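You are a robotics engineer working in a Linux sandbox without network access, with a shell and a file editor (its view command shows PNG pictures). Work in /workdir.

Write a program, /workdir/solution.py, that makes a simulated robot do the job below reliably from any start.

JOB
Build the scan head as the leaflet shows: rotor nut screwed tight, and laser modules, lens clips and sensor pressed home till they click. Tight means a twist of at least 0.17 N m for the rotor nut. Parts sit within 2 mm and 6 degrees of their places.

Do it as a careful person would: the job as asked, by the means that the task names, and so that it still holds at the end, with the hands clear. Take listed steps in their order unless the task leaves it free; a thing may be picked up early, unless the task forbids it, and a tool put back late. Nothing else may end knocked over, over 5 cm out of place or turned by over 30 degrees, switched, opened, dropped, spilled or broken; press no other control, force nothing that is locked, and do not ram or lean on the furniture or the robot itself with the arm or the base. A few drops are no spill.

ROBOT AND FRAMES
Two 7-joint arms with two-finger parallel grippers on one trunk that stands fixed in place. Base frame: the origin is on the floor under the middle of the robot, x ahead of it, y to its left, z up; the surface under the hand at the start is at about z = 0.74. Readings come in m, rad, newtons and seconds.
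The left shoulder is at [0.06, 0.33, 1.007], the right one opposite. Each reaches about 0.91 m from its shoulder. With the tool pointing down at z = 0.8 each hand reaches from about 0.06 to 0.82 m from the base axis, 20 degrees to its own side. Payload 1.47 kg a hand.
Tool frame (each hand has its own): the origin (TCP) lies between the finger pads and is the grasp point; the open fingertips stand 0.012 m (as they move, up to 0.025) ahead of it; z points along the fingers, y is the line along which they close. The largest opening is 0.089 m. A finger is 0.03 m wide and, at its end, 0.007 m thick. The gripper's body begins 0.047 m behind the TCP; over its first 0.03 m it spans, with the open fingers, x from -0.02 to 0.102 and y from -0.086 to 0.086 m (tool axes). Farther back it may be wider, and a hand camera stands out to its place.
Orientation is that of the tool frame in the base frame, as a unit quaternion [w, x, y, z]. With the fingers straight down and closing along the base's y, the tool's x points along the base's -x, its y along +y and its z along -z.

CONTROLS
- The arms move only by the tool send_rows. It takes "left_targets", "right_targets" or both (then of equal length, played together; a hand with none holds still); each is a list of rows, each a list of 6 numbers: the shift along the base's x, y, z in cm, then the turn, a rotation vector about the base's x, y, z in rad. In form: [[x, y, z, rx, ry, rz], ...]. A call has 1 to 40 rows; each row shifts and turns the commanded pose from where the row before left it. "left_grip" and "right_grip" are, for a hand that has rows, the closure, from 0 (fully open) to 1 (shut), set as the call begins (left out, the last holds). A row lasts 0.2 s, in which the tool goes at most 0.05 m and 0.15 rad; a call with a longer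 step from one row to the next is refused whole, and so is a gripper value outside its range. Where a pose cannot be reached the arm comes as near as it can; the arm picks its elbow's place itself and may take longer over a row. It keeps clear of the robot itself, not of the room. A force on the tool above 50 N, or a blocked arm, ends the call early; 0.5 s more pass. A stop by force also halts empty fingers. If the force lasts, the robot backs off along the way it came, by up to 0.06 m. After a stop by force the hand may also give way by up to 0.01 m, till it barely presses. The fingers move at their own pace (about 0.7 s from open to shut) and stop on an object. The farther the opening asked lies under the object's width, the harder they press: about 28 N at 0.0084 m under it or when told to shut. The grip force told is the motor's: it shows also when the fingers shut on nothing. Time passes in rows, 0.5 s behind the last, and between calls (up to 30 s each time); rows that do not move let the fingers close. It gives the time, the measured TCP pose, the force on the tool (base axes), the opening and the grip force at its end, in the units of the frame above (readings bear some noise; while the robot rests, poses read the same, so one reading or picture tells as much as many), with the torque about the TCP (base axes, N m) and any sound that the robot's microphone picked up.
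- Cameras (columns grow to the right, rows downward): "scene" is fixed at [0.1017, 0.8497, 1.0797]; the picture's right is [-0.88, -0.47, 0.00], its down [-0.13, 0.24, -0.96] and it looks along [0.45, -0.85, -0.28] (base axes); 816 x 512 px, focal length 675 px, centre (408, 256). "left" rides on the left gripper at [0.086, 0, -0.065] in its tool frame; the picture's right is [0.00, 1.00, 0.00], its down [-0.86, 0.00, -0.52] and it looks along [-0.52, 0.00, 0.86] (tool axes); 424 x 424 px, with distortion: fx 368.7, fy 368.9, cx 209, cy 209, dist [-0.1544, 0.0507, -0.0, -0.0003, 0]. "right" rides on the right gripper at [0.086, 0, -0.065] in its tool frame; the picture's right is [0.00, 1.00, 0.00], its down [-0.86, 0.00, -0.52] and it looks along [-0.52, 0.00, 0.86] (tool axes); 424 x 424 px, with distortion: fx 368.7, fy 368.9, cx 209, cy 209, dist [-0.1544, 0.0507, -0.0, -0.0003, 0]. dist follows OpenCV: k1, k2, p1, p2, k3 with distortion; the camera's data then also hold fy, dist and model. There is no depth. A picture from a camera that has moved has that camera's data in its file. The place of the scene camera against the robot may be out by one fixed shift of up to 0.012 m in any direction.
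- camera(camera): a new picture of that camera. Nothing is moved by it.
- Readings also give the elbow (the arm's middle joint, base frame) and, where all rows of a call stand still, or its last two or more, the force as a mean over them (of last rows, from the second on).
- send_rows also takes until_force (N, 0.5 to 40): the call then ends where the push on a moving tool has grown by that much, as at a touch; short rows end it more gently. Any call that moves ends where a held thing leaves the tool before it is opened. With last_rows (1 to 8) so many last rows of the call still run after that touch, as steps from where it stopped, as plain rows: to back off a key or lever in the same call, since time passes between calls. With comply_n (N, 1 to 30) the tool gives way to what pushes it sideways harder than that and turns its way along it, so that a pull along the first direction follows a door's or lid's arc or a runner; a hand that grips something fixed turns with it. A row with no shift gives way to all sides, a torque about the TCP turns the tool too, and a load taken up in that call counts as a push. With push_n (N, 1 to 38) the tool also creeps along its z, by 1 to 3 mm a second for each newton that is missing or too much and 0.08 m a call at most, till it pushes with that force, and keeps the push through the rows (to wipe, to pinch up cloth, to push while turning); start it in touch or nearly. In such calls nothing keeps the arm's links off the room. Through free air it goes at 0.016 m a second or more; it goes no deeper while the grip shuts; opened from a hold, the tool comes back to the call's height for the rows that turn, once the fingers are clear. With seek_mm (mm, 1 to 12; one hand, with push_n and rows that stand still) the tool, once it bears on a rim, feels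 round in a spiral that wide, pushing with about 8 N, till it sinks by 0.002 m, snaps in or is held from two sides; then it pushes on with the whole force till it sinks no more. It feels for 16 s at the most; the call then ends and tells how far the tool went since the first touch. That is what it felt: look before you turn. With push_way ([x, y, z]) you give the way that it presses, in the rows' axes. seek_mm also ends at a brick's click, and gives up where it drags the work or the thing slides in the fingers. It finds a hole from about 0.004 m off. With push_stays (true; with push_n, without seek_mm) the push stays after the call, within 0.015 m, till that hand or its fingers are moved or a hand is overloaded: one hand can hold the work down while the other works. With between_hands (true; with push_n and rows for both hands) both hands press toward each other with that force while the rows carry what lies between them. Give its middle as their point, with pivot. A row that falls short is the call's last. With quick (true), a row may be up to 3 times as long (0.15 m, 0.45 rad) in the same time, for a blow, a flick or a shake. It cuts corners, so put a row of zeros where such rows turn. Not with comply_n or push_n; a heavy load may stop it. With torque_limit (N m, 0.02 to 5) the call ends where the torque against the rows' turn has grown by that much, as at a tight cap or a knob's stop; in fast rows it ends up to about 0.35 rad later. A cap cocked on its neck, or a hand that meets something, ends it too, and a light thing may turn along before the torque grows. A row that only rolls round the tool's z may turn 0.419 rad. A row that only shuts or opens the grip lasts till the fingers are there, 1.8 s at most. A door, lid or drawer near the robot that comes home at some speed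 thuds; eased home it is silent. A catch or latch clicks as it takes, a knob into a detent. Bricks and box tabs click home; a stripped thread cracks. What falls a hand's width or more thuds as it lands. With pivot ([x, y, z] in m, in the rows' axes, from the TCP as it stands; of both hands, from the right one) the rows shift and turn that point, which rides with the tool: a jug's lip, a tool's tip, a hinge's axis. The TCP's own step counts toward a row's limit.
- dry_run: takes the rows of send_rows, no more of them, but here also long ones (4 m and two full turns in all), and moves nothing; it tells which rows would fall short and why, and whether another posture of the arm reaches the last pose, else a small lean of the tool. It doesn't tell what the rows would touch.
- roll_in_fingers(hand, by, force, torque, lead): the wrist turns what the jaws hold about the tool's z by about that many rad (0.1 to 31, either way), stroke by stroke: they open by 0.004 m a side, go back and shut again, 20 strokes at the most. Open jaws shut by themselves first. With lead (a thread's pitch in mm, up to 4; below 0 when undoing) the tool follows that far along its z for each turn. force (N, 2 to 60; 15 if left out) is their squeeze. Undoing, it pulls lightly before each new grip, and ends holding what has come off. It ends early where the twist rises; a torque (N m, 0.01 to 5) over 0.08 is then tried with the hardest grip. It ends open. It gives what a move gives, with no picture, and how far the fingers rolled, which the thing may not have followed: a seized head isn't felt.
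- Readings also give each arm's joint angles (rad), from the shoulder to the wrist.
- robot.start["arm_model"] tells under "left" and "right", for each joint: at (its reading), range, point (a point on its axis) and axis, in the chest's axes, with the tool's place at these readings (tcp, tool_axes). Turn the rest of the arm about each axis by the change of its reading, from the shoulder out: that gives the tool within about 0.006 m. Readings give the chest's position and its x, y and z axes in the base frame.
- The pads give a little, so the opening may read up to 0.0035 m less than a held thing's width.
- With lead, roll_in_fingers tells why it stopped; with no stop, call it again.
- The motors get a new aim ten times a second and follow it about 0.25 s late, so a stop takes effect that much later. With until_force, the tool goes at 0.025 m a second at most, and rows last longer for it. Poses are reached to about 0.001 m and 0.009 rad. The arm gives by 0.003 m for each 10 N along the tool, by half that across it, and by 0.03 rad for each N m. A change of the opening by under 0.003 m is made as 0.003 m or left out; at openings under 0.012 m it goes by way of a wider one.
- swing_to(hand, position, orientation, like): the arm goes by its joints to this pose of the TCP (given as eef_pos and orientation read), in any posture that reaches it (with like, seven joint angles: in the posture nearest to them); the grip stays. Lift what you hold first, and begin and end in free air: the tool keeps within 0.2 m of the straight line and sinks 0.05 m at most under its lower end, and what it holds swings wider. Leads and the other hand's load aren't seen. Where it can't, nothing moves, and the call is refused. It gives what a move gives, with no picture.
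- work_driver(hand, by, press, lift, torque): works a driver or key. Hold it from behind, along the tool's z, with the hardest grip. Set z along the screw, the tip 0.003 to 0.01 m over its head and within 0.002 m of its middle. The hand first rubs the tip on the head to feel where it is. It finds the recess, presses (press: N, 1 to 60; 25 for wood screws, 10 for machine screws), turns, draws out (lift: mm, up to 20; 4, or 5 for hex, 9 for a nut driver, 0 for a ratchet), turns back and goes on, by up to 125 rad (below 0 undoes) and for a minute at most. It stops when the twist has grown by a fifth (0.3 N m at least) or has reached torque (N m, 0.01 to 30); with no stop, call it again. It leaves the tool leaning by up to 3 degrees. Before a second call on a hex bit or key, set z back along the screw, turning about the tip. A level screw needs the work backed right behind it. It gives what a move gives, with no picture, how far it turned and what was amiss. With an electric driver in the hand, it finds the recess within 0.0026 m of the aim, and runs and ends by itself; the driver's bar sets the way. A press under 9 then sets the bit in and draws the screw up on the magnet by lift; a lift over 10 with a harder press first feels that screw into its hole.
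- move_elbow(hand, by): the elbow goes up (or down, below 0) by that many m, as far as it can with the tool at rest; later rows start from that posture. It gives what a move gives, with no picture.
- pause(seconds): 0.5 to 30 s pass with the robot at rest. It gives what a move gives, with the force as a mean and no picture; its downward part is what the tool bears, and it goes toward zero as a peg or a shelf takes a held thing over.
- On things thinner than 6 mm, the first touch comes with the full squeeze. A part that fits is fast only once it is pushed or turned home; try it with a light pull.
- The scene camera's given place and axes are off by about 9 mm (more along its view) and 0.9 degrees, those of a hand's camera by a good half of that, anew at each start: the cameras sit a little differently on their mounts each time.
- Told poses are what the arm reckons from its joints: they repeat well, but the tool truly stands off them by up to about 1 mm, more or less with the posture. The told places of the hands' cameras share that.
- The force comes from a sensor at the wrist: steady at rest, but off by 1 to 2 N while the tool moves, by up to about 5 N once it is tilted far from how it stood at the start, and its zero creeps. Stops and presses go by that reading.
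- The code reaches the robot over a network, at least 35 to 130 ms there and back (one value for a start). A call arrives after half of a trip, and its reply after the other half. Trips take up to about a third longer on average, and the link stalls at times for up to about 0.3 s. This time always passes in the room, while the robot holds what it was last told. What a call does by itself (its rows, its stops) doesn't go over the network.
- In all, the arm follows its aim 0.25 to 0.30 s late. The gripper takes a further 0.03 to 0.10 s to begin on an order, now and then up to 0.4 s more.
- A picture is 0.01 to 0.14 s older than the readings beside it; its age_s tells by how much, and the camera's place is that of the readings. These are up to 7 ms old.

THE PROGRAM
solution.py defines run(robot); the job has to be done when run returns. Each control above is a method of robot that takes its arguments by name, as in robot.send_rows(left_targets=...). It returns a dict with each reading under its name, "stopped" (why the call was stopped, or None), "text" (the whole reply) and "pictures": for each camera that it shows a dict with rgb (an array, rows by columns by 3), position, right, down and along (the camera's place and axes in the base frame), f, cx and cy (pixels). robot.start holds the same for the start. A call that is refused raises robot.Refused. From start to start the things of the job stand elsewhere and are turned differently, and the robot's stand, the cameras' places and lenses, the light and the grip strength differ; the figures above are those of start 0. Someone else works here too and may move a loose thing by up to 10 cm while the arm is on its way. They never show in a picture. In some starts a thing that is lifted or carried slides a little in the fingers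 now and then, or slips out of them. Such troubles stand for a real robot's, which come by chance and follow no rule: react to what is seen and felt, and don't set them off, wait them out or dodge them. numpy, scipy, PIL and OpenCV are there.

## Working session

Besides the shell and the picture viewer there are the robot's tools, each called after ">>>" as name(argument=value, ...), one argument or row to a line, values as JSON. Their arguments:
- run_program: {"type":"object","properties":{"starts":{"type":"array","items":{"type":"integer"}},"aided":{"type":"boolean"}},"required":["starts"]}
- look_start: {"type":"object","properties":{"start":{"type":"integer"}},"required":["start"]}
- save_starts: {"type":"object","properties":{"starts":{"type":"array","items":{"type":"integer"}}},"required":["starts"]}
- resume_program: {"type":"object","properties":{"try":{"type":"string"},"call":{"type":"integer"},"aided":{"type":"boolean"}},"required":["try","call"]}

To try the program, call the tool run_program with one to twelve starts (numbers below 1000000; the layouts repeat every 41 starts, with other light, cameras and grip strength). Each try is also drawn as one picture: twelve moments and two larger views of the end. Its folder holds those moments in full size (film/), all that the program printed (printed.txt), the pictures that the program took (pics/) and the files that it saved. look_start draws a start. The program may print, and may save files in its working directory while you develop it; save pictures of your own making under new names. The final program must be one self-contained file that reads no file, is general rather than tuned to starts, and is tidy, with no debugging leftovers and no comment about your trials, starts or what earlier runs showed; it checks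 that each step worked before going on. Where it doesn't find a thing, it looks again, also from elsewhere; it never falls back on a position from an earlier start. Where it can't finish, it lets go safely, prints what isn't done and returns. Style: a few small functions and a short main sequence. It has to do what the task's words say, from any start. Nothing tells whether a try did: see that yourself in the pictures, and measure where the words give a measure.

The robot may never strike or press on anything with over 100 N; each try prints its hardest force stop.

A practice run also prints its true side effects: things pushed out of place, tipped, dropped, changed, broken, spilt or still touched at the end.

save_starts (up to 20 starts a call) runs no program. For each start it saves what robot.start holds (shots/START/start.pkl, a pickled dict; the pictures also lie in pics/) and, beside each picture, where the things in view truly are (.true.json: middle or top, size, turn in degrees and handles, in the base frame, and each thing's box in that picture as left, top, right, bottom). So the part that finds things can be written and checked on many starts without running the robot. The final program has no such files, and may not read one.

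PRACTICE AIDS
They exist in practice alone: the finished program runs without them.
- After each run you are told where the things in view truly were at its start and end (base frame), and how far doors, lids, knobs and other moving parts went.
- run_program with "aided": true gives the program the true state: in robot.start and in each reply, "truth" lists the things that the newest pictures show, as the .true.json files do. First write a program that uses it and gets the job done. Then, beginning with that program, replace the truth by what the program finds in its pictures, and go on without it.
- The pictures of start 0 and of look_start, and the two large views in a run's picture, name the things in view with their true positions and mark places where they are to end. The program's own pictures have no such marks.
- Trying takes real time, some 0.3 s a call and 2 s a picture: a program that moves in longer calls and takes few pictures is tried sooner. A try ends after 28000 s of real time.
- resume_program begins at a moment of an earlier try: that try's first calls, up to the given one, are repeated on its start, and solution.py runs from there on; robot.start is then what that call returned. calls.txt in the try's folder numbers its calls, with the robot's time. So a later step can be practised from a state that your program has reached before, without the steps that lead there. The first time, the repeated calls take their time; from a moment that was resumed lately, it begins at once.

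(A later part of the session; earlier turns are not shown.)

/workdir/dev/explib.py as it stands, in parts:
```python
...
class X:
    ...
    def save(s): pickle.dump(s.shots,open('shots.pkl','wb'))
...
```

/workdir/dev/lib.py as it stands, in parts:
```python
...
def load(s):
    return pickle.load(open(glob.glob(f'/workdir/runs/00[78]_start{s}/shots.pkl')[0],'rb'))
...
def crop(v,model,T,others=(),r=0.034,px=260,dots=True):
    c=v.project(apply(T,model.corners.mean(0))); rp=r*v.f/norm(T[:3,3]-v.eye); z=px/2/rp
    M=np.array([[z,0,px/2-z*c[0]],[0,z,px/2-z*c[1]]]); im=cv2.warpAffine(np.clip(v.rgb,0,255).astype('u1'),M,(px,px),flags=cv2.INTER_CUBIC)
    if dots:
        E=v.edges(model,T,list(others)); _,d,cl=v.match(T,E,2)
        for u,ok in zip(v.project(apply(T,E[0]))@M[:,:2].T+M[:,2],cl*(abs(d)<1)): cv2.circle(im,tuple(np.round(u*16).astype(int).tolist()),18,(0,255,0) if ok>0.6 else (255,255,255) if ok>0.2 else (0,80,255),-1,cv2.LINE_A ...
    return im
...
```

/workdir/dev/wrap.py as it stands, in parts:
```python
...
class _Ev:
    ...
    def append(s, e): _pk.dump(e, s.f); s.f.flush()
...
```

>>> run_program(
  starts=[81,97,98,99,100,103,104,135],
  aided=false,
)

```text
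start 81: the program ran to its end; ended at 1393 s after 657 calls; force stops 0; side effects: none; picture: runs/035_start81/film.png
truly, at the start (base frame, m): collimator lens middle [0.585, 0.232, 0.756], turned 94.0 degrees; beam mirror middle [0.649, 0.058, 0.757], turned 118.0 degrees; collimator lens middle [0.653, 0.333, 0.756], turned -38.0 degrees; beam mirror middle [0.632, 0.377, 0.757], turned 164.0 degrees; collimator lens middle [0.363, 0.057, 0.756], turned 69.0 degrees; beam mirror middle [0.373, 0.253, 0.757], turned 171.0 degrees; collimator lens middle [0.345, 0.204, 0.756], turned 13.0 degrees; beam mirror middle [0.52, 0.3, 0.757], turned 89.0 degrees; polygon mirror middle [0.319, -0.126, 0.746], turned -37.0 degrees; clamp ring middle [0.719, -0.233, 0.744], turned 161.0 degrees; long scan lens middle [0.446, -0.226, 0.753], turned -112.0 degrees; laser module middle [0.333, 0.349, 0.75], turned -5.0 degrees; laser module middle [0.64, 0.244, 0.75], turned 37.0 degrees; laser module middle [0.451, 0.27, 0.75], turned -40.0 degrees; laser module middle [0.44, 0.332, 0.75], turned -15.0 degrees; rotor nut middle [0.556, -0.253, 0.748], turned 10.0 degrees
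truly, at the end (base frame, m): collimator lens middle [0.49, 0.165, 0.77], turned -90.0 degrees; beam mirror middle [0.545, 0.065, 0.771], turned -45.0 degrees; collimator lens middle [0.489, 0.015, 0.77], turned 90.0 degrees; beam mirror middle [0.544, 0.014, 0.771], turned -45.0 degrees; collimator lens middle [0.489, 0.065, 0.77], turned -90.0 degrees; beam mirror middle [0.545, 0.165, 0.771], turned -45.0 degrees; collimator lens middle [0.49, 0.115, 0.77], turned -90.0 degrees; beam mirror middle [0.545, 0.114, 0.771], turned -45.0 degrees; polygon mirror middle [0.561, -0.075, 0.774], turned -135.0 degrees; clamp ring middle [0.561, -0.076, 0.784], turned -91.0 degrees; long scan lens middle [0.477, -0.071, 0.767], turned 90.0 degrees; laser module middle [0.431, 0.015, 0.769], turned -90.0 degrees; laser module middle [0.431, 0.115, 0.769], turned -90.0 degrees; laser module middle [0.431, 0.166, 0.77], turned -90.0 degrees; laser module middle [0.431, 0.065, 0.769], turned -90.0 degrees; rotor nut middle [0.561, -0.076, 0.796], turned 115.0 degrees

start 97: the program ran to its end; ended at 1482 s after 719 calls; force stops 0; side effects: none; picture: runs/035_start97/film.png
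truly, at the start (base frame, m): collimator lens middle [0.576, 0.125, 0.756], turned 0.0 degrees; beam mirror middle [0.755, -0.017, 0.757], turned 52.0 degrees; collimator lens middle [0.452, -0.05, 0.756], turned 173.0 degrees; beam mirror middle [0.447, 0.048, 0.757], turned -24.0 degrees; collimator lens middle [0.743, 0.12, 0.756], turned -88.0 degrees; beam mirror middle [0.783, -0.086, 0.757], turned 148.0 degrees; collimator lens middle [0.824, 0.254, 0.756], turned -141.0 degrees; beam mirror middle [0.736, -0.079, 0.757], turned -89.0 degrees; polygon mirror middle [0.747, -0.349, 0.746], turned -128.0 degrees; clamp ring middle [0.57, -0.402, 0.744], turned 157.0 degrees; long scan lens middle [0.555, -0.311, 0.753], turned 27.0 degrees; laser module middle [0.442, 0.25, 0.75], turned -112.0 degrees; laser module middle [0.698, 0.173, 0.75], turned -5.0 degrees; laser module middle [0.444, 0.129, 0.75], turned 59.0 degrees; laser module middle [0.59, 0.254, 0.75], turned -175.0 degrees; rotor nut middle [0.46, -0.338, 0.748], turned 103.0 degrees
truly, at the end (base frame, m): collimator lens middle [0.59, 0.065, 0.77], turned -91.0 degrees; beam mirror middle [0.645, 0.015, 0.771], turned -45.0 degrees; collimator lens middle [0.589, -0.035, 0.77], turned -90.0 degrees; beam mirror middle [0.644, 0.065, 0.771], turned -45.0 degrees; collimator lens middle [0.59, 0.015, 0.77], turned 90.0 degrees; beam mirror middle [0.645, -0.035, 0.771], turned -45.0 degrees; collimator lens middle [0.589, -0.085, 0.77], turned 90.0 degrees; beam mirror middle [0.645, -0.085, 0.771], turned -45.0 degrees; polygon mirror middle [0.661, -0.175, 0.774], turned 135.0 degrees; clamp ring middle [0.661, -0.176, 0.784], turned -108.0 degrees; long scan lens middle [0.577,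 -0.17, 0.767], turned -90.0 degrees; laser module middle [0.531, -0.085, 0.769], turned -90.0 degrees; laser module middle [0.531, 0.015, 0.769], turned -90.0 degrees; laser module middle [0.531, 0.065, 0.77], turned -91.0 degrees; laser module middle [0.531, -0.035, 0.769], turned -91.0 degrees; rotor nut middle [0.661, -0.175, 0.796], turned -157.0 degrees

start 98: the program ran to its end; ended at 1479 s after 735 calls; force stops 0; side effects: none; picture: runs/035_start98/film.png
truly, at the start (base frame, m): collimator lens middle [0.356, 0.023, 0.756], turned 3.0 degrees; beam mirror middle [0.612, 0.209, 0.757], turned -179.0 degrees; collimator lens middle [0.351, -0.085, 0.756], turned -71.0 degrees; beam mirror middle [0.616, 0.15, 0.757], turned 108.0 degrees; collimator lens middle [0.666, -0.117, 0.756], turned 133.0 degrees; beam mirror middle [0.474, 0.223, 0.757], turned -131.0 degrees; collimator lens middle [0.345, 0.154, 0.756], turned 110.0 degrees; beam mirror middle [0.567, 0.129, 0.757], turned 59.0 degrees; polygon mirror middle [0.729, -0.276, 0.746], turned 94.0 degrees; clamp ring middle [0.701, -0.372, 0.744], turned -108.0 degrees; long scan lens middle [0.443, -0.321, 0.753], turned -166.0 degrees; laser module middle [0.355, 0.09, 0.75], turned 177.0 degrees; laser module middle [0.634, 0.268, 0.75], turned -30.0 degrees; laser module middle [0.493, 0.165, 0.75], turned 93.0 degrees; laser module middle [0.563, 0.232, 0.75], turned -104.0 degrees; rotor nut middle [0.337, -0.398, 0.748], turned -93.0 degrees
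truly, at the end (base frame, m): collimator lens middle [0.489, 0.015, 0.77], turned -90.0 degrees; beam mirror middle [0.544, -0.086, 0.771], turned -45.0 degrees; collimator lens middle [0.489, -0.085, 0.77], turned 90.0 degrees; beam mirror middle [0.545, 0.015, 0.771], turned -45.0 degrees; collimator lens middle [0.489, -0.035, 0.77], turned -90.0 degrees; beam mirror middle [0.544, -0.035, 0.771], turned -45.0 degrees; collimator lens middle [0.49, 0.065, 0.77], turned -90.0 degrees; beam mirror middle [0.545, 0.065, 0.771], turned -45.0 degrees; polygon mirror middle [0.561, -0.175, 0.774], turned 44.0 degrees; clamp ring middle [0.561, -0.175, 0.784], turned -12.0 degrees; long scan lens middle [0.477, -0.17, 0.767], turned 90.0 degrees; laser module middle [0.431, 0.015, 0.769], turned -91.0 degrees; laser module middle [0.431, -0.085, 0.769], turned -91.0 degrees; laser module middle [0.432, 0.065, 0.769], turned -90.0 degrees; laser module middle [0.431, -0.035, 0.769], turned -91.0 degrees; rotor nut middle [0.561, -0.176, 0.796], turned 151.0 degrees

start 99: the program ran to its end; ended at 1532 s after 770 calls; force stops 0; side effects: none; picture: runs/035_start99/film.png
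truly, at the start (base frame, m): collimator lens middle [0.473, 0.338, 0.756], turned -88.0 degrees; beam mirror middle [0.491, 0.285, 0.757], turned -94.0 degrees; collimator lens middle [0.821, 0.171, 0.756], turned 93.0 degrees; beam mirror middle [0.659, 0.3, 0.757], turned 156.0 degrees; collimator lens middle [0.768, -0.054, 0.756], turned 175.0 degrees; beam mirror middle [0.697, 0.345, 0.757], turned -32.0 degrees; collimator lens middle [0.664, 0.243, 0.756], turned -84.0 degrees; beam mirror middle [0.788, 0.077, 0.757], turned 92.0 degrees; polygon mirror middle [0.721, -0.411, 0.746], turned 93.0 degrees; clamp ring middle [0.446, -0.179, 0.744], turned -134.0 degrees; long scan lens middle [0.473, -0.356, 0.753], turned -42.0 degrees; laser module middle [0.553, 0.247, 0.75], turned 117.0 degrees; laser module middle [0.663, 0.187, 0.75], turned 120.0 degrees; laser module middle [0.721, 0.251, 0.75], turned -97.0 degrees; laser module middle [0.488, 0.212, 0.75], turned -47.0 degrees; rotor nut middle [0.448, -0.244, 0.748], turned 92.0 degrees
truly, at the end (base frame, m): collimator lens middle [0.59, 0.015, 0.77], turned 90.0 degrees; beam mirror middle [0.645, 0.065, 0.771], turned -45.0 degrees; collimator lens middle [0.59, 0.065, 0.77], turned -90.0 degrees; beam mirror middle [0.645, 0.015, 0.771], turned -45.0 degrees; collimator lens middle [0.59, -0.035, 0.77], turned -90.0 degrees; beam mirror middle [0.645, -0.035, 0.771], turned -46.0 degrees; collimator lens middle [0.59, 0.115, 0.77], turned 90.0 degrees; beam mirror middle [0.645, 0.115, 0.771], turned -45.0 degrees; polygon mirror middle [0.662, -0.125, 0.774], turned 90.0 degrees; clamp ring middle [0.662, -0.125, 0.784], turned -14.0 degrees; long scan lens middle [0.578, -0.12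, 0.767], turned 90.0 degrees; laser module middle [0.531, 0.015, 0.769], turned -90.0 degrees; laser module middle [0.532, 0.115, 0.769], turned -90.0 degrees; laser module middle [0.531, -0.035, 0.769], turned -90.0 degrees; laser module middle [0.531, 0.065, 0.769], turned -90.0 degrees; rotor nut middle [0.662, -0.125, 0.796], turned -163.0 degrees

start 100: the program ran to its end; ended at 1643 s after 829 calls; force stops 0; side effects: none; picture: runs/035_start100/film.png
truly, at the start (base frame, m): collimator lens middle [0.34, -0.008, 0.756], turned 91.0 degrees; beam mirror middle [0.385, 0.305, 0.757], turned 4.0 degrees; collimator lens middle [0.648, 0.248, 0.756], turned 15.0 degrees; beam mirror middle [0.366, 0.115, 0.757], turned 69.0 degrees; collimator lens middle [0.336, 0.316, 0.756], turned 61.0 degrees; beam mirror middle [0.555, 0.342, 0.757], turned 70.0 degrees; collimator lens middle [0.499, 0.23, 0.756], turned 176.0 degrees; beam mirror middle [0.358, 0.066, 0.757], turned -137.0 degrees; polygon mirror middle [0.469, -0.275, 0.746], turned -147.0 degrees; clamp ring middle [0.348, -0.258, 0.744], turned -38.0 degrees; long scan lens middle [0.565, -0.227, 0.753], turned -139.0 degrees; laser module middle [0.371, 0.232, 0.75], turned 164.0 degrees; laser module middle [0.476, 0.302, 0.75], turned 43.0 degrees; laser module middle [0.576, 0.274, 0.75], turned -102.0 degrees; laser module middle [0.645, 0.305, 0.75], turned 140.0 degrees; rotor nut middle [0.561, -0.303, 0.748], turned -98.0 degrees
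truly, at the end (base frame, m): collimator lens middle [0.49, 0.015, 0.77], turned -90.0 degrees; beam mirror middle [0.545, 0.165, 0.771], turned -45.0 degrees; collimator lens middle [0.49, 0.115, 0.77], turned -90.0 degrees; beam mirror middle [0.545, 0.115, 0.771], turned -45.0 degrees; collimator lens middle [0.49, 0.065, 0.77], turned -90.0 degrees; beam mirror middle [0.545, 0.015, 0.771], turned -45.0 degrees; collimator lens middle [0.49, 0.165, 0.77], turned 90.0 degrees; beam mirror middle [0.545, 0.065, 0.771], turned -45.0 degrees; polygon mirror middle [0.562, -0.075, 0.774], turned 90.0 degrees; clamp ring middle [0.562, -0.075, 0.784], turned 4.0 degrees; long scan lens middle [0.478, -0.07, 0.767], turned 90.0 degrees; laser module middle [0.431, 0.015, 0.77], turned -90.0 degrees; laser module middle [0.431, 0.115, 0.77], turned -91.0 degrees; laser module middle [0.432, 0.165, 0.769], turned -90.0 degrees; laser module middle [0.431, 0.065, 0.769], turned -90.0 degrees; rotor nut middle [0.562, -0.075, 0.796], turned 5.0 degrees

start 103: the program ran to its end; ended at 1449 s after 719 calls; force stops 0; side effects: none; picture: runs/035_start103/film.png
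truly, at the start (base frame, m): collimator lens middle [0.544, 0.081, 0.756], turned 23.0 degrees; beam mirror middle [0.505, 0.202, 0.757], turned 144.0 degrees; collimator lens middle [0.702, -0.052, 0.756], turned 84.0 degrees; beam mirror middle [0.396, -0.12, 0.757], turned 28.0 degrees; collimator lens middle [0.4, -0.036, 0.756], turned 10.0 degrees; beam mirror middle [0.703, 0.052, 0.757], turned 163.0 degrees; collimator lens middle [0.383, 0.037, 0.756], turned -114.0 degrees; beam mirror middle [0.578, 0.198, 0.757], turned 18.0 degrees; polygon mirror middle [0.668, -0.33, 0.746], turned 178.0 degrees; clamp ring middle [0.392, -0.175, 0.744], turned 16.0 degrees; long scan lens middle [0.477, -0.443, 0.753], turned 18.0 degrees; laser module middle [0.383, 0.273, 0.75], turned -76.0 degrees; laser module middle [0.431, 0.108, 0.75], turned -99.0 degrees; laser module middle [0.693, 0.111, 0.75], turned 19.0 degrees; laser module middle [0.649, 0.22, 0.75], turned 179.0 degrees; rotor nut middle [0.491, -0.357, 0.748], turned 133.0 degrees
truly, at the end (base frame, m): collimator lens middle [0.54, 0.015, 0.77], turned -90.0 degrees; beam mirror middle [0.595, -0.085, 0.771], turned -45.0 degrees; collimator lens middle [0.54, -0.035, 0.77], turned -90.0 degrees; beam mirror middle [0.595, -0.135, 0.771], turned -45.0 degrees; collimator lens middle [0.54, -0.085, 0.77], turned -90.0 degrees; beam mirror middle [0.595, 0.015, 0.771], turned -45.0 degrees; collimator lens middle [0.54, -0.135, 0.77], turned 90.0 degrees; beam mirror middle [0.595, -0.035, 0.771], turned -45.0 degrees; polygon mirror middle [0.612, -0.225, 0.774], turned 46.0 degrees; clamp ring middle [0.612, -0.225, 0.784], turned 136.0 degrees; long scan lens middle [0.528, -0.22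, 0.767], turned -90.0 degrees; laser module middle [0.482, -0.135, 0.769], turned -90.0 degrees; laser module middle [0.482, 0.015, 0.769], turned -90.0 degrees; laser module middle [0.482, -0.035, 0.769], turned -90.0 degrees; laser module middle [0.482, -0.085, 0.769], turned -90.0 degrees; rotor nut middle [0.612, -0.225, 0.796], turned -126.0 degrees

start 104: the program ran to its end; ended at 1789 s after 873 calls; force stops 0; side effects: none; picture: runs/035_start104/film.png
truly, at the start (base frame, m): collimator lens middle [0.326, 0.064, 0.756], turned 110.0 degrees; beam mirror middle [0.485, 0.127, 0.757], turned -119.0 degrees; collimator lens middle [0.532, 0.162, 0.756], turned -126.0 degrees; beam mirror middle [0.351, -0.172, 0.757], turned -131.0 degrees; collimator lens middle [0.604, 0.181, 0.756], turned 115.0 degrees; beam mirror middle [0.397, 0.232, 0.757], turned -151.0 degrees; collimator lens middle [0.671, -0.091, 0.756], turned -67.0 degrees; beam mirror middle [0.644, 0.243, 0.757], turned -13.0 degrees; polygon mirror middle [0.338, -0.105, 0.746], turned 154.0 degrees; clamp ring middle [0.652, -0.187, 0.744], turned -81.0 degrees; long scan lens middle [0.695, -0.415, 0.753], turned -128.0 degrees; laser module middle [0.397, 0.085, 0.75], turned -18.0 degrees; laser module middle [0.63, 0.1, 0.75], turned -158.0 degrees; laser module middle [0.42, 0.162, 0.75], turned -88.0 degrees; laser module middle [0.694, 0.157, 0.75], turned -175.0 degrees; rotor nut middle [0.652, -0.505, 0.748], turned -137.0 degrees
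truly, at the end (base frame, m): collimator lens middle [0.49, 0.015, 0.77], turned -90.0 degrees; beam mirror middle [0.545, 0.015, 0.771], turned -45.0 degrees; collimator lens middle [0.49, -0.035, 0.77], turned 90.0 degrees; beam mirror middle [0.545, -0.135, 0.771], turned -46.0 degrees; collimator lens middle [0.49, -0.135, 0.77], turned -90.0 degrees; beam mirror middle [0.545, -0.035, 0.771], turned -45.0 degrees; collimator lens middle [0.49, -0.085, 0.77], turned 90.0 degrees; beam mirror middle [0.545, -0.085, 0.771], turned -45.0 degrees; polygon mirror middle [0.562, -0.225, 0.774], turned 45.0 degrees; clamp ring middle [0.562, -0.225, 0.784], turned 37.0 degrees; long scan lens middle [0.478, -0.22, 0.767], turned -90.0 degrees; laser module middle [0.432, 0.015, 0.769], turned -90.0 degrees; laser module middle [0.431, -0.085, 0.769], turned -90.0 degrees; laser module middle [0.431, -0.035, 0.769], turned -90.0 degrees; laser module middle [0.431, -0.135, 0.769], turned -90.0 degrees; rotor nut middle [0.562, -0.225, 0.796], turned -44.0 degrees

start 135: the program ran to its end; ended at 1633 s after 773 calls; force stops 0; side effects: none; picture: runs/035_start135/film.png
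truly, at the start (base frame, m): collimator lens middle [0.473, 0.256, 0.756], turned 59.0 degrees; beam mirror middle [0.34, 0.002, 0.757], turned -18.0 degrees; collimator lens middle [0.487, 0.183, 0.756], turned -7.0 degrees; beam mirror middle [0.688, 0.013, 0.757], turned 46.0 degrees; collimator lens middle [0.61, 0.226, 0.756], turned -49.0 degrees; beam mirror middle [0.54, 0.222, 0.757], turned -36.0 degrees; collimator lens middle [0.646, 0.144, 0.756], turned -43.0 degrees; beam mirror middle [0.655, 0.335, 0.757], turned -77.0 degrees; polygon mirror middle [0.605, -0.247, 0.746], turned -20.0 degrees; clamp ring middle [0.678, -0.066, 0.744], turned -170.0 degrees; long scan lens middle [0.342, -0.092, 0.753], turned -58.0 degrees; laser module middle [0.679, 0.219, 0.75], turned 165.0 degrees; laser module middle [0.403, 0.232, 0.75], turned -150.0 degrees; laser module middle [0.413, 0.321, 0.75], turned -65.0 degrees; laser module middle [0.518, 0.307, 0.75], turned 85.0 degrees; rotor nut middle [0.597, -0.355, 0.748], turned -60.0 degrees
truly, at the end (base frame, m): collimator lens middle [0.49, -0.035, 0.77], turned -89.0 degrees; beam mirror middle [0.545, 0.015, 0.771], turned -45.0 degrees; collimator lens middle [0.49, 0.115, 0.77], turned -90.0 degrees; beam mirror middle [0.544, 0.115, 0.771], turned -45.0 degrees; collimator lens middle [0.49, 0.015, 0.77], turned 90.0 degrees; beam mirror middle [0.545, 0.065, 0.771], turned -45.0 degrees; collimator lens middle [0.49, 0.065, 0.77], turned 90.0 degrees; beam mirror middle [0.545, -0.035, 0.771], turned -45.0 degrees; polygon mirror middle [0.562, -0.125, 0.774], turned -135.0 degrees; clamp ring middle [0.562, -0.125, 0.784], turned -66.0 degrees; long scan lens middle [0.478, -0.12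, 0.767], turned 90.0 degrees; laser module middle [0.432, 0.115, 0.77], turned -89.0 degrees; laser module middle [0.431, -0.035, 0.769], turned -90.0 degrees; laser module middle [0.431, 0.015, 0.769], turned -90.0 degrees; laser module middle [0.431, 0.065, 0.769], turned -90.0 degrees; rotor nut middle [0.562, -0.125, 0.796], turned 40.0 degrees
```

```bash
cd /workdir/runs; cat > /tmp/ends.py <<'E'
import glob,re,sys
from PIL import Image, ImageDraw
num=lambda f:int(re.findall(r'/(\d+)_\w+\.png',f)[0])
runs=sorted(glob.glob(sys.argv[1]+'_start*'))
W=Image.new('RGB',(424*4,424*((len(runs)+3)//4)))
for i,r in enumerate(runs):
    f=Image.open(r+'/film.png').convert('RGB').crop((760,600,1160,1000)).resize((424,424),Image.LANCZOS)
    ImageDraw.Draw(f).text((5,410),r,fill=(0,255,255)); W.paste(f,(i%4*424,i//4*424))
    print(r,repr(open(r+'/printed.txt').read()),sum('roll' in l for l in open(r+'/calls.txt')))
W.save('/workdir/pics/a.png')
E
python /tmp/ends.py 035
```

```text
035_start100 '' 3
035_start103 '' 2
035_start104 '' 3
035_start135 '' 3
035_start81 '' 3
035_start97 '' 3
035_start98 '' 3
035_start99 '' 3
```

View /workdir/pics/a.png

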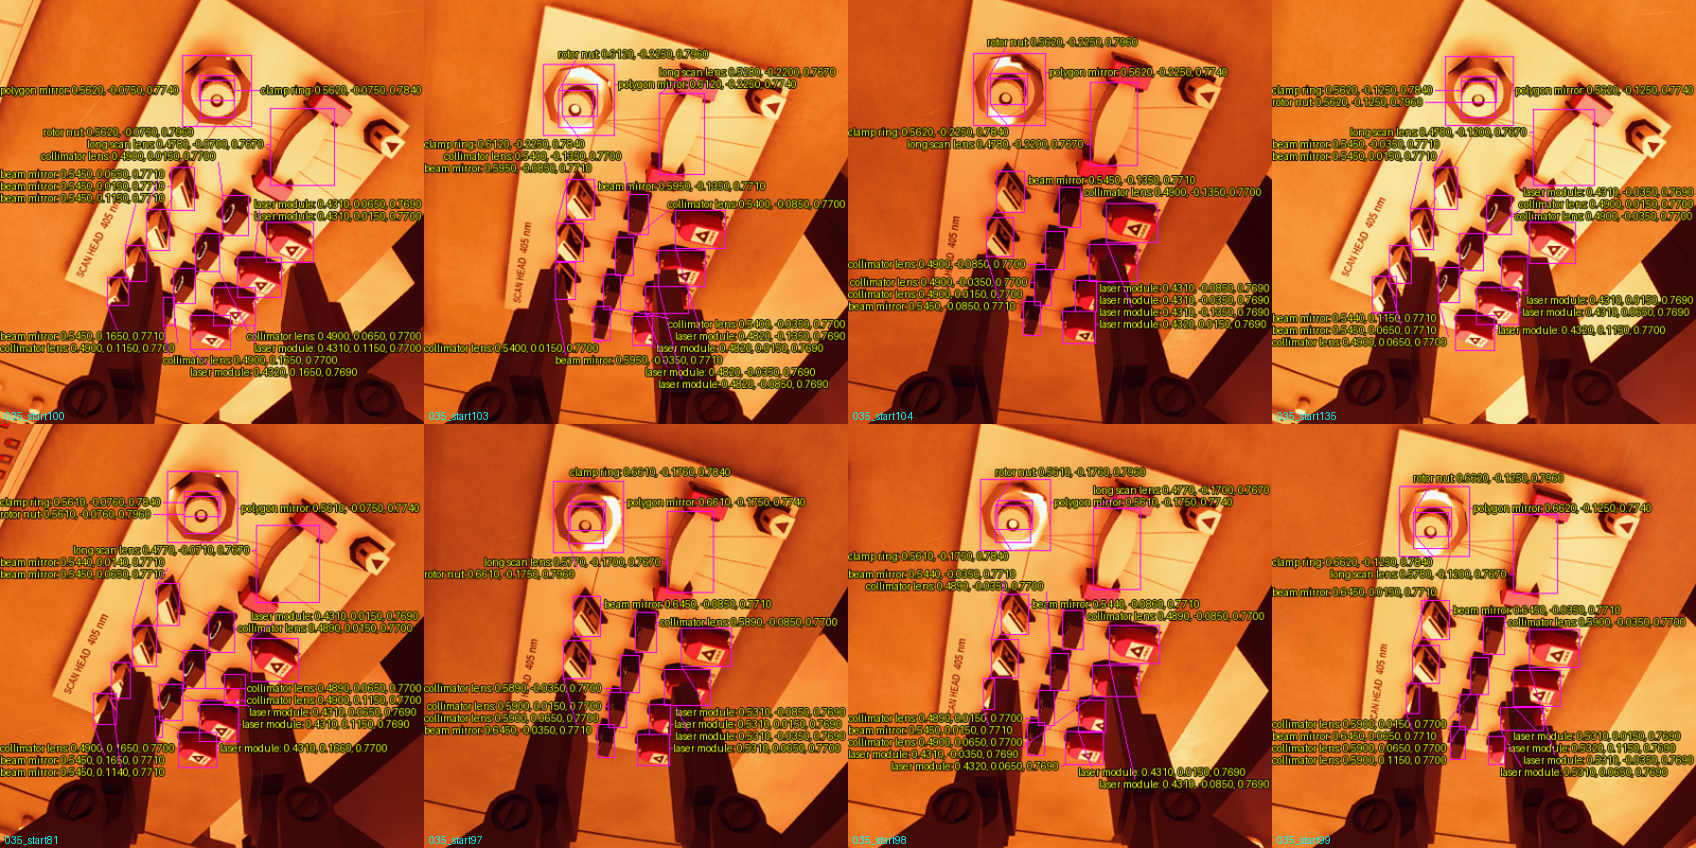

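>>> run_program(
  starts=[105,106,107,108,109,110,111,124],
  aided=false,
)

```text
start 105: the program ran to its end; ended at 1304 s after 658 calls; force stops 0; side effects: none; picture: runs/036_start105/film.png
truly, at the start (base frame, m): collimator lens middle [0.505, 0.239, 0.756], turned -26.0 degrees; beam mirror middle [0.359, 0.317, 0.757], turned -157.0 degrees; collimator lens middle [0.364, 0.373, 0.756], turned 135.0 degrees; beam mirror middle [0.64, 0.142, 0.757], turned 102.0 degrees; collimator lens middle [0.334, 0.011, 0.756], turned -78.0 degrees; beam mirror middle [0.58, 0.363, 0.757], turned 55.0 degrees; collimator lens middle [0.54, 0.281, 0.756], turned -124.0 degrees; beam mirror middle [0.357, 0.193, 0.757], turned -151.0 degrees; polygon mirror middle [0.578, -0.28, 0.746], turned 8.0 degrees; clamp ring middle [0.532, -0.171, 0.744], turned -104.0 degrees; long scan lens middle [0.386, -0.3, 0.753], turned 124.0 degrees; laser module middle [0.396, 0.25, 0.75], turned -7.0 degrees; laser module middle [0.426, 0.305, 0.75], turned 160.0 degrees; laser module middle [0.664, 0.205, 0.75], turned -61.0 degrees; laser module middle [0.654, 0.329, 0.75], turned -94.0 degrees; rotor nut middle [0.648, -0.228, 0.748], turned -131.0 degrees
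truly, at the end (base frame, m): collimator lens middle [0.49, 0.165, 0.77], turned 90.0 degrees; beam mirror middle [0.545, 0.065, 0.771], turned -45.0 degrees; collimator lens middle [0.49, 0.065, 0.77], turned -90.0 degrees; beam mirror middle [0.545, 0.165, 0.771], turned -45.0 degrees; collimator lens middle [0.49, 0.015, 0.77], turned 90.0 degrees; beam mirror middle [0.544, 0.015, 0.771], turned -45.0 degrees; collimator lens middle [0.49, 0.115, 0.77], turned 90.0 degrees; beam mirror middle [0.545, 0.115, 0.771], turned -45.0 degrees; polygon mirror middle [0.562, -0.075, 0.774], turned -90.0 degrees; clamp ring middle [0.561, -0.075, 0.784], turned -5.0 degrees; long scan lens middle [0.478, -0.07, 0.767], turned -90.0 degrees; laser module middle [0.431, 0.115, 0.769], turned -90.0 degrees; laser module middle [0.431, 0.015, 0.769], turned -89.0 degrees; laser module middle [0.431, 0.165, 0.769], turned -90.0 degrees; laser module middle [0.431, 0.065, 0.769], turned -91.0 degrees; rotor nut middle [0.562, -0.075, 0.796], turned -28.0 degrees

start 106: the program ran to its end; ended at 1619 s after 779 calls; force stops 0; side effects: none; picture: runs/036_start106/film.png
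truly, at the start (base frame, m): collimator lens middle [0.58, 0.251, 0.756], turned -6.0 degrees; beam mirror middle [0.655, 0.301, 0.757], turned 56.0 degrees; collimator lens middle [0.804, 0.14, 0.756], turned 103.0 degrees; beam mirror middle [0.445, -0.086, 0.757], turned -42.0 degrees; collimator lens middle [0.455, 0.024, 0.756], turned 172.0 degrees; beam mirror middle [0.539, 0.188, 0.757], turned -78.0 degrees; collimator lens middle [0.818, 0.219, 0.756], turned -15.0 degrees; beam mirror middle [0.776, 0.099, 0.757], turned 3.0 degrees; polygon mirror middle [0.633, -0.264, 0.746], turned -89.0 degrees; clamp ring middle [0.708, -0.252, 0.744], turned -176.0 degrees; long scan lens middle [0.551, -0.25, 0.753], turned 70.0 degrees; laser module middle [0.896, 0.228, 0.75], turned 43.0 degrees; laser module middle [0.431, 0.107, 0.75], turned -9.0 degrees; laser module middle [0.729, 0.332, 0.75], turned -136.0 degrees; laser module middle [0.489, 0.209, 0.75], turned 91.0 degrees; rotor nut middle [0.755, -0.336, 0.748], turned 10.0 degrees
truly, at the end (base frame, m): collimator lens middle [0.59, 0.065, 0.77], turned -90.0 degrees; beam mirror middle [0.645, 0.015, 0.771], turned -45.0 degrees; collimator lens middle [0.59, 0.115, 0.77], turned -90.0 degrees; beam mirror middle [0.645, -0.035, 0.771], turned -45.0 degrees; collimator lens middle [0.59, 0.015, 0.77], turned -90.0 degrees; beam mirror middle [0.645, 0.115, 0.771], turned -45.0 degrees; collimator lens middle [0.59, -0.035, 0.77], turned 90.0 degrees; beam mirror middle [0.645, 0.065, 0.771], turned -45.0 degrees; polygon mirror middle [0.662, -0.125, 0.774], turned 0.0 degrees; clamp ring middle [0.662, -0.125, 0.784], turned 180.0 degrees; long scan lens middle [0.578, -0.12, 0.767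], turned -90.0 degrees; laser module middle [0.532, -0.035, 0.769], turned -89.0 degrees; laser module middle [0.532, 0.115, 0.769], turned -89.0 degrees; laser module middle [0.532, 0.015, 0.769], turned -90.0 degrees; laser module middle [0.532, 0.065, 0.769], turned -90.0 degrees; rotor nut middle [0.662, -0.125, 0.796], turned -8.0 degrees

start 107: the program ran to its end; ended at 1618 s after 798 calls; force stops 0; side effects: none; picture: runs/036_start107/film.png
truly, at the start (base frame, m): collimator lens middle [0.778, 0.371, 0.756], turned 88.0 degrees; beam mirror middle [0.54, 0.234, 0.757], turned 159.0 degrees; collimator lens middle [0.449, 0.114, 0.756], turned 12.0 degrees; beam mirror middle [0.741, 0.211, 0.757], turned 99.0 degrees; collimator lens middle [0.664, 0.324, 0.756], turned -105.0 degrees; beam mirror middle [0.811, 0.301, 0.757], turned 57.0 degrees; collimator lens middle [0.576, 0.287, 0.756], turned 114.0 degrees; beam mirror middle [0.663, 0.364, 0.757], turned -159.0 degrees; polygon mirror middle [0.738, -0.366, 0.746], turned -174.0 degrees; clamp ring middle [0.429, -0.069, 0.744], turned -129.0 degrees; long scan lens middle [0.7, -0.259, 0.753], turned -166.0 degrees; laser module middle [0.691, 0.248, 0.75], turned -84.0 degrees; laser module middle [0.553, 0.369, 0.75], turned -152.0 degrees; laser module middle [0.515, 0.284, 0.75], turned -155.0 degrees; laser module middle [0.8, 0.106, 0.75], turned -170.0 degrees; rotor nut middle [0.49, -0.246, 0.748], turned 121.0 degrees
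truly, at the end (base frame, m): collimator lens middle [0.59, 0.015, 0.77], turned -90.0 degrees; beam mirror middle [0.645, 0.165, 0.771], turned -45.0 degrees; collimator lens middle [0.59, 0.115, 0.77], turned -90.0 degrees; beam mirror middle [0.645, 0.115, 0.771], turned -45.0 degrees; collimator lens middle [0.59, 0.065, 0.77], turned 90.0 degrees; beam mirror middle [0.644, 0.015, 0.771], turned -45.0 degrees; collimator lens middle [0.59, 0.165, 0.77], turned -90.0 degrees; beam mirror middle [0.645, 0.065, 0.771], turned -45.0 degrees; polygon mirror middle [0.662, -0.075, 0.774], turned 135.0 degrees; clamp ring middle [0.662, -0.075, 0.784], turned 1.0 degrees; long scan lens middle [0.578, -0.069, 0.767], turned 90.0 degrees; laser module middle [0.531, 0.165, 0.769], turned -90.0 degrees; laser module middle [0.531, 0.115, 0.769], turned -90.0 degrees; laser module middle [0.531, 0.015, 0.769], turned -90.0 degrees; laser module middle [0.532, 0.065, 0.769], turned -89.0 degrees; rotor nut middle [0.662, -0.075, 0.796], turned -130.0 degrees

start 108: the program ran to its end; ended at 1764 s after 847 calls; force stops 0; side effects: none; picture: runs/036_start108/film.png
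truly, at the start (base frame, m): collimator lens middle [0.563, 0.182, 0.756], turned 74.0 degrees; beam mirror middle [0.44, 0.249, 0.757], turned -137.0 degrees; collimator lens middle [0.557, 0.271, 0.756], turned -59.0 degrees; beam mirror middle [0.54, 0.227, 0.757], turned 120.0 degrees; collimator lens middle [0.692, 0.218, 0.756], turned 3.0 degrees; beam mirror middle [0.703, 0.164, 0.757], turned 176.0 degrees; collimator lens middle [0.68, 0.282, 0.756], turned -54.0 degrees; beam mirror middle [0.371, 0.171, 0.757], turned 35.0 degrees; polygon mirror middle [0.7, -0.328, 0.746], turned -103.0 degrees; clamp ring middle [0.435, -0.385, 0.744], turned -70.0 degrees; long scan lens middle [0.465, -0.235, 0.753], turned -164.0 degrees; laser module middle [0.533, 0.326, 0.75], turned -9.0 degrees; laser module middle [0.4, 0.09, 0.75], turned -130.0 degrees; laser module middle [0.737, 0.324, 0.75], turned 138.0 degrees; laser module middle [0.64, 0.213, 0.75], turned 84.0 degrees; rotor nut middle [0.547, -0.35, 0.748], turned 85.0 degrees
truly, at the end (base frame, m): collimator lens middle [0.54, 0.115, 0.77], turned -90.0 degrees; beam mirror middle [0.595, -0.035, 0.771], turned -45.0 degrees; collimator lens middle [0.54, 0.015, 0.77], turned 90.0 degrees; beam mirror middle [0.594, 0.065, 0.771], turned -45.0 degrees; collimator lens middle [0.54, 0.065, 0.77], turned -90.0 degrees; beam mirror middle [0.595, 0.115, 0.771], turned -45.0 degrees; collimator lens middle [0.54, -0.035, 0.77], turned 90.0 degrees; beam mirror middle [0.594, 0.015, 0.771], turned -45.0 degrees; polygon mirror middle [0.611, -0.125, 0.774], turned 136.0 degrees; clamp ring middle [0.612, -0.125, 0.784], turned 30.0 degrees; long scan lens middle [0.528, -0.12, 0.767],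 turned 90.0 degrees; laser module middle [0.481, 0.015, 0.77], turned -90.0 degrees; laser module middle [0.481, 0.115, 0.77], turned -90.0 degrees; laser module middle [0.481, -0.035, 0.77], turned -90.0 degrees; laser module middle [0.482, 0.065, 0.769], turned -90.0 degrees; rotor nut middle [0.612, -0.125, 0.796], turned -179.0 degrees

start 109: the program ran to its end; ended at 1326 s after 656 calls; force stops 0; side effects: none; picture: runs/036_start109/film.png
truly, at the start (base frame, m): collimator lens middle [0.499, 0.24, 0.756], turned 147.0 degrees; beam mirror middle [0.662, 0.237, 0.757], turned -16.0 degrees; collimator lens middle [0.34, -0.053, 0.756], turned -2.0 degrees; beam mirror middle [0.533, 0.181, 0.757], turned 161.0 degrees; collimator lens middle [0.664, 0.103, 0.756], turned -40.0 degrees; beam mirror middle [0.607, 0.252, 0.757], turned 113.0 degrees; collimator lens middle [0.388, 0.29, 0.756], turned 104.0 degrees; beam mirror middle [0.358, -0.014, 0.757], turned 156.0 degrees; polygon mirror middle [0.351, -0.389, 0.746], turned -78.0 degrees; clamp ring middle [0.34, -0.173, 0.744], turned 172.0 degrees; long scan lens middle [0.613, -0.27, 0.753], turned 10.0 degrees; laser module middle [0.355, 0.362, 0.75], turned -14.0 degrees; laser module middle [0.371, 0.221, 0.75], turned 88.0 degrees; laser module middle [0.606, 0.2, 0.75], turned 5.0 degrees; laser module middle [0.444, 0.313, 0.75], turned -133.0 degrees; rotor nut middle [0.644, -0.347, 0.748], turned 112.0 degrees
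truly, at the end (base frame, m): collimator lens middle [0.489, 0.065, 0.77], turned -90.0 degrees; beam mirror middle [0.544, 0.015, 0.771], turned -45.0 degrees; collimator lens middle [0.489, -0.035, 0.77], turned -89.0 degrees; beam mirror middle [0.545, 0.115, 0.771], turned -45.0 degrees; collimator lens middle [0.49, 0.115, 0.77], turned 89.0 degrees; beam mirror middle [0.545, 0.065, 0.771], turned -45.0 degrees; collimator lens middle [0.49, 0.015, 0.77], turned -91.0 degrees; beam mirror middle [0.544, -0.036, 0.771], turned -45.0 degrees; polygon mirror middle [0.56, -0.126, 0.774], turned -179.0 degrees; clamp ring middle [0.56, -0.125, 0.784], turned -86.0 degrees; long scan lens middle [0.477, -0.121, 0.767], turned -90.0 degrees; laser module middle [0.431, -0.035, 0.769], turned -90.0 degrees; laser module middle [0.432, 0.115, 0.769], turned -90.0 degrees; laser module middle [0.431, 0.065, 0.769], turned -90.0 degrees; laser module middle [0.431, 0.015, 0.769], turned -90.0 degrees; rotor nut middle [0.561, -0.126, 0.796], turned -149.0 degrees

start 110: the program ran to its end; ended at 1762 s after 856 calls; force stops 0; side effects: none; picture: runs/036_start110/film.png
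truly, at the start (base frame, m): collimator lens middle [0.345, -0.061, 0.756], turned -65.0 degrees; beam mirror middle [0.513, 0.222, 0.757], turned 173.0 degrees; collimator lens middle [0.678, -0.032, 0.756], turned -144.0 degrees; beam mirror middle [0.587, 0.125, 0.757], turned 165.0 degrees; collimator lens middle [0.602, 0.179, 0.756], turned -87.0 degrees; beam mirror middle [0.684, 0.221, 0.757], turned -96.0 degrees; collimator lens middle [0.333, -0.01, 0.756], turned 180.0 degrees; beam mirror middle [0.684, 0.055, 0.757], turned 149.0 degrees; polygon mirror middle [0.385, -0.343, 0.746], turned -25.0 degrees; clamp ring middle [0.462, -0.362, 0.744], turned -16.0 degrees; long scan lens middle [0.386, -0.449, 0.753], turned 58.0 degrees; laser module middle [0.492, 0.155, 0.75], turned -65.0 degrees; laser module middle [0.746, 0.226, 0.75], turned -154.0 degrees; laser module middle [0.35, 0.146, 0.75], turned -125.0 degrees; laser module middle [0.398, 0.28, 0.75], turned -61.0 degrees; rotor nut middle [0.656, -0.13, 0.748], turned -77.0 degrees
truly, at the end (base frame, m): collimator lens middle [0.489, -0.085, 0.77], turned 91.0 degrees; beam mirror middle [0.545, -0.035, 0.771], turned -45.0 degrees; collimator lens middle [0.49, 0.015, 0.77], turned 89.0 degrees; beam mirror middle [0.545, 0.065, 0.771], turned -44.0 degrees; collimator lens middle [0.49, 0.065, 0.77], turned 90.0 degrees; beam mirror middle [0.544, -0.085, 0.771], turned -45.0 degrees; collimator lens middle [0.489, -0.035, 0.77], turned -90.0 degrees; beam mirror middle [0.544, 0.015, 0.771], turned -45.0 degrees; polygon mirror middle [0.561, -0.175, 0.774], turned -135.0 degrees; clamp ring middle [0.561, -0.175, 0.784], turned 82.0 degrees; long scan lens middle [0.477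, -0.17, 0.767], turned -90.0 degrees; laser module middle [0.431, 0.065, 0.769], turned -90.0 degrees; laser module middle [0.431, -0.085, 0.769], turned -91.0 degrees; laser module middle [0.431, 0.015, 0.77], turned -91.0 degrees; laser module middle [0.431, -0.035, 0.769], turned -91.0 degrees; rotor nut middle [0.561, -0.175, 0.796], turned 173.0 degrees

start 111: the program ran to its end; ended at 1780 s after 831 calls; force stops 0; side effects: none; picture: runs/036_start111/film.png
truly, at the start (base frame, m): collimator lens middle [0.428, 0.155, 0.756], turned 94.0 degrees; beam mirror middle [0.622, 0.142, 0.757], turned -150.0 degrees; collimator lens middle [0.355, 0.25, 0.756], turned 171.0 degrees; beam mirror middle [0.651, -0.179, 0.757], turned 93.0 degrees; collimator lens middle [0.643, 0.07, 0.756], turned 156.0 degrees; beam mirror middle [0.584, 0.26, 0.757], turned -16.0 degrees; collimator lens middle [0.484, 0.271, 0.756], turned 127.0 degrees; beam mirror middle [0.65, 0.214, 0.757], turned -145.0 degrees; polygon mirror middle [0.338, -0.139, 0.746], turned 60.0 degrees; clamp ring middle [0.685, -0.273, 0.744], turned -159.0 degrees; long scan lens middle [0.381, -0.474, 0.753], turned 79.0 degrees; laser module middle [0.348, 0.132, 0.75], turned -143.0 degrees; laser module middle [0.356, -0.057, 0.75], turned 167.0 degrees; laser module middle [0.48, 0.188, 0.75], turned 68.0 degrees; laser module middle [0.763, 0.212, 0.75], turned -11.0 degrees; rotor nut middle [0.436, -0.326, 0.748], turned 114.0 degrees
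truly, at the end (base frame, m): collimator lens middle [0.49, 0.015, 0.77], turned -90.0 degrees; beam mirror middle [0.545, 0.065, 0.771], turned -45.0 degrees; collimator lens middle [0.49, -0.085, 0.77], turned -90.0 degrees; beam mirror middle [0.545, -0.085, 0.771], turned -45.0 degrees; collimator lens middle [0.49, 0.065, 0.77], turned -90.0 degrees; beam mirror middle [0.545, -0.035, 0.771], turned -45.0 degrees; collimator lens middle [0.49, -0.035, 0.77], turned -91.0 degrees; beam mirror middle [0.545, 0.015, 0.771], turned -45.0 degrees; polygon mirror middle [0.562, -0.175, 0.774], turned -45.0 degrees; clamp ring middle [0.562, -0.175, 0.784], turned -42.0 degrees; long scan lens middle [0.478, -0.17, 0.767], turned -90.0 degrees; laser module middle [0.432, 0.015, 0.769], turned -90.0 degrees; laser module middle [0.431, 0.065, 0.769], turned -90.0 degrees; laser module middle [0.432, -0.035, 0.769], turned -90.0 degrees; laser module middle [0.432, -0.085, 0.769], turned -90.0 degrees; rotor nut middle [0.562, -0.175, 0.796], turned -149.0 degrees

start 124: the program ran to its end; ended at 1670 s after 797 calls; force stops 0; side effects: none; picture: runs/036_start124/film.png
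truly, at the start (base frame, m): collimator lens middle [0.413, 0.057, 0.756], turned 10.0 degrees; beam mirror middle [0.376, 0.171, 0.757], turned -20.0 degrees; collimator lens middle [0.714, -0.034, 0.756], turned -166.0 degrees; beam mirror middle [0.448, 0.1, 0.757], turned 153.0 degrees; collimator lens middle [0.689, -0.183, 0.756], turned 68.0 degrees; beam mirror middle [0.635, 0.183, 0.757], turned -98.0 degrees; collimator lens middle [0.752, 0.007, 0.756], turned -106.0 degrees; beam mirror middle [0.465, 0.155, 0.757], turned 116.0 degrees; polygon mirror middle [0.415, -0.387, 0.746], turned 61.0 degrees; clamp ring middle [0.405, -0.513, 0.744], turned -33.0 degrees; long scan lens middle [0.38, -0.113, 0.753], turned 113.0 degrees; laser module middle [0.561, 0.253, 0.75], turned 115.0 degrees; laser module middle [0.529, 0.111, 0.75], turned 130.0 degrees; laser module middle [0.661, 0.126, 0.75], turned -122.0 degrees; laser module middle [0.806, 0.253, 0.75], turned -4.0 degrees; rotor nut middle [0.651, -0.314, 0.748], turned -85.0 degrees
truly, at the end (base frame, m): collimator lens middle [0.54, 0.015, 0.77], turned -90.0 degrees; beam mirror middle [0.595, -0.135, 0.771], turned -45.0 degrees; collimator lens middle [0.54, -0.085, 0.77], turned 91.0 degrees; beam mirror middle [0.595, 0.015, 0.771], turned -45.0 degrees; collimator lens middle [0.54, -0.135, 0.77], turned -90.0 degrees; beam mirror middle [0.595, -0.085, 0.771], turned -45.0 degrees; collimator lens middle [0.54, -0.035, 0.77], turned 90.0 degrees; beam mirror middle [0.595, -0.035, 0.771], turned -45.0 degrees; polygon mirror middle [0.612, -0.225, 0.774], turned -45.0 degrees; clamp ring middle [0.612, -0.225, 0.784], turned 70.0 degrees; long scan lens middle [0.528,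 -0.219, 0.767], turned -90.0 degrees; laser module middle [0.481, -0.085, 0.769], turned -90.0 degrees; laser module middle [0.482, 0.015, 0.769], turned -90.0 degrees; laser module middle [0.481, -0.035, 0.769], turned -90.0 degrees; laser module middle [0.481, -0.135, 0.769], turned -90.0 degrees; rotor nut middle [0.612, -0.225, 0.796], turned 17.0 degrees
```

```bash
cd /workdir/runs; python /tmp/ends.py 036; cmp 036_start105/solution.py ../solution.py && cmp 035_start81/solution.py ../solution.py && echo same
python - <<'E'
# count the four-sided looks (camera 0.25 m from a spot at bench+28 mm) that the program takes when it hunts a fallen part
import glob,json,re,numpy as np
num=lambda f:int(re.findall(r'/(\d+)_\w+\.json',f)[0])
for r in sorted(glob.glob('03[456]_start*')):
    fs=sorted([f for f in glob.glob(r+'/pics/*.json') if num(f)>0],key=num)
    out=[];prev=None;n=0
    S=[(num(f),np.array(j['position'])+0.25*np.array(j['along'])) for f in fs for j in [json.load(open(f))]]
    i=0
    while i<len(S):
        k=i
        while k+1<len(S) and np.linalg.norm(S[k+1][1]-S[i][1])<0.012: k+=1
        if k-i>=2 and abs(S[i][1][2]-0.768)<0.012: out.append((S[i][0],S[k][0],S[i][1].round(3).tolist()))
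        i=k+1
    print(r,len(out),out[:5])
E
```

```text
036_start105 '' 3
036_start106 '' 3
036_start107 '' 3
036_start108 '' 3
036_start109 '' 3
036_start110 '' 3
036_start111 '' 3
036_start124 '' 3
same
034_start40 5 [(273, 279, [0.549, 0.274, 0.768]), (446, 452, [0.64, 0.267, 0.768]), (596, 613, [0.319, -0.123, 0.768]), (617, 633, [0.319, -0.124, 0.767]), (862, 871, [0.519, 0.092, 0.769])]
034_start90 3 [(277, 283, [0.463, 0.196, 0.767]), (459, 465, [0.56, 0.252, 0.768]), (846, 856, [0.516, 0.041, 0.77])]
034_start91 2 [(278, 285, [0.588, 0.188, 0.768]), (735, 745, [0.567, -0.009, 0.769])]
034_start92 14 [(351, 357, [0.559, 0.279, 0.768]), (366, 372, [0.558, 0.278, 0.768]), (377, 384, [0.568, 0.36, 0.767]), (390, 396, [0.568, 0.17, 0.767]), (401, 408, [0.418, 0.361, 0.767])]
034_start93 2 [(301, 311, [0.37, 0.132, 0.767]), (772, 784, [0.516, -0.061, 0.769])]
034_start94 60 [(327, 333, [0.431, 0.218, 0.767]), (637, 647, [0.342, -0.093, 0.767]), (654, 667, [0.342, -0.093, 0.767]), (672, 685, [0.37, -0.021, 0.767]), (689, 696, [0.369, -0.211, 0.767])]
034_start95 4 [(304, 311, [0.649, 0.351, 0.767]), (546, 553, [0.611, 0.287, 0.767]), (817, 823, [0.46, 0.185, 0.767]), (876, 886, [0.568, 0.09, 0.769])]
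034_start96 2 [(267, 280, [0.589, -0.086, 0.768]), (803, 813, [0.618, -0.011, 0.769])]
035_start100 1 [(881, 887, [0.518, 0.09, 0.77])]
035_start103 1 [(763, 775, [0.569, -0.06, 0.769])]
035_start104 3 [(493, 499, [0.554, 0.106, 0.767]), (574, 580, [0.554, 0.107, 0.768]), (920, 932, [0.518, -0.061, 0.769])]
035_start135 6 [(232, 242, [0.433, 0.235, 0.767]), (249, 256, [0.434, 0.234, 0.768]), (262, 268, [0.371, 0.171, 0.768]), (274, 280, [0.52, 0.17, 0.768]), (747, 754, [0.431, -0.258, 0.767])]
035_start81 1 [(703, 712, [0.519, 0.09, 0.77])]
035_start97 1 [(764, 774, [0.618, -0.01, 0.77])]
035_start98 4 [(256, 263, [0.411, 0.083, 0.767]), (271, 281, [0.491, 0.066, 0.768]), (720, 727, [0.423, -0.35, 0.768]), (782, 791, [0.517, -0.009, 0.769])]
035_start99 2 [(774, 780, [0.617, 0.039, 0.769]), (785, 794, [0.643, -0.037, 0.766])]
036_start105 1 [(702, 711, [0.518, 0.089, 0.769])]
036_start106 3 [(309, 315, [0.642, 0.279, 0.767]), (338, 344, [0.486, 0.21, 0.767]), (829, 835, [0.616, 0.04, 0.769])]
036_start107 2 [(808, 814, [0.617, 0.09, 0.77]), (819, 828, [0.644, 0.015, 0.767])]
036_start108 8 [(426, 434, [0.628, 0.267, 0.767]), (509, 519, [0.481, -0.037, 0.768]), (523, 536, [0.479, -0.032, 0.767]), (554, 565, [0.538, -0.01, 0.769]), (572, 578, [0.586, -0.253, 0.768])]
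036_start109 1 [(701, 710, [0.515, 0.04, 0.769])]
036_start110 2 [(497, 504, [0.483, 0.232, 0.767]), (906, 915, [0.518, -0.008, 0.769])]
036_start111 7 [(391, 398, [0.349, 0.131, 0.767]), (437, 444, [0.606, 0.21, 0.768]), (450, 458, [0.605, 0.211, 0.768]), (464, 470, [0.67, 0.12, 0.767]), (474, 481, [0.67, 0.311, 0.767])]
036_start124 2 [(635, 642, [0.65, -0.314, 0.767]), (844, 856, [0.567, -0.059, 0.769])]
```

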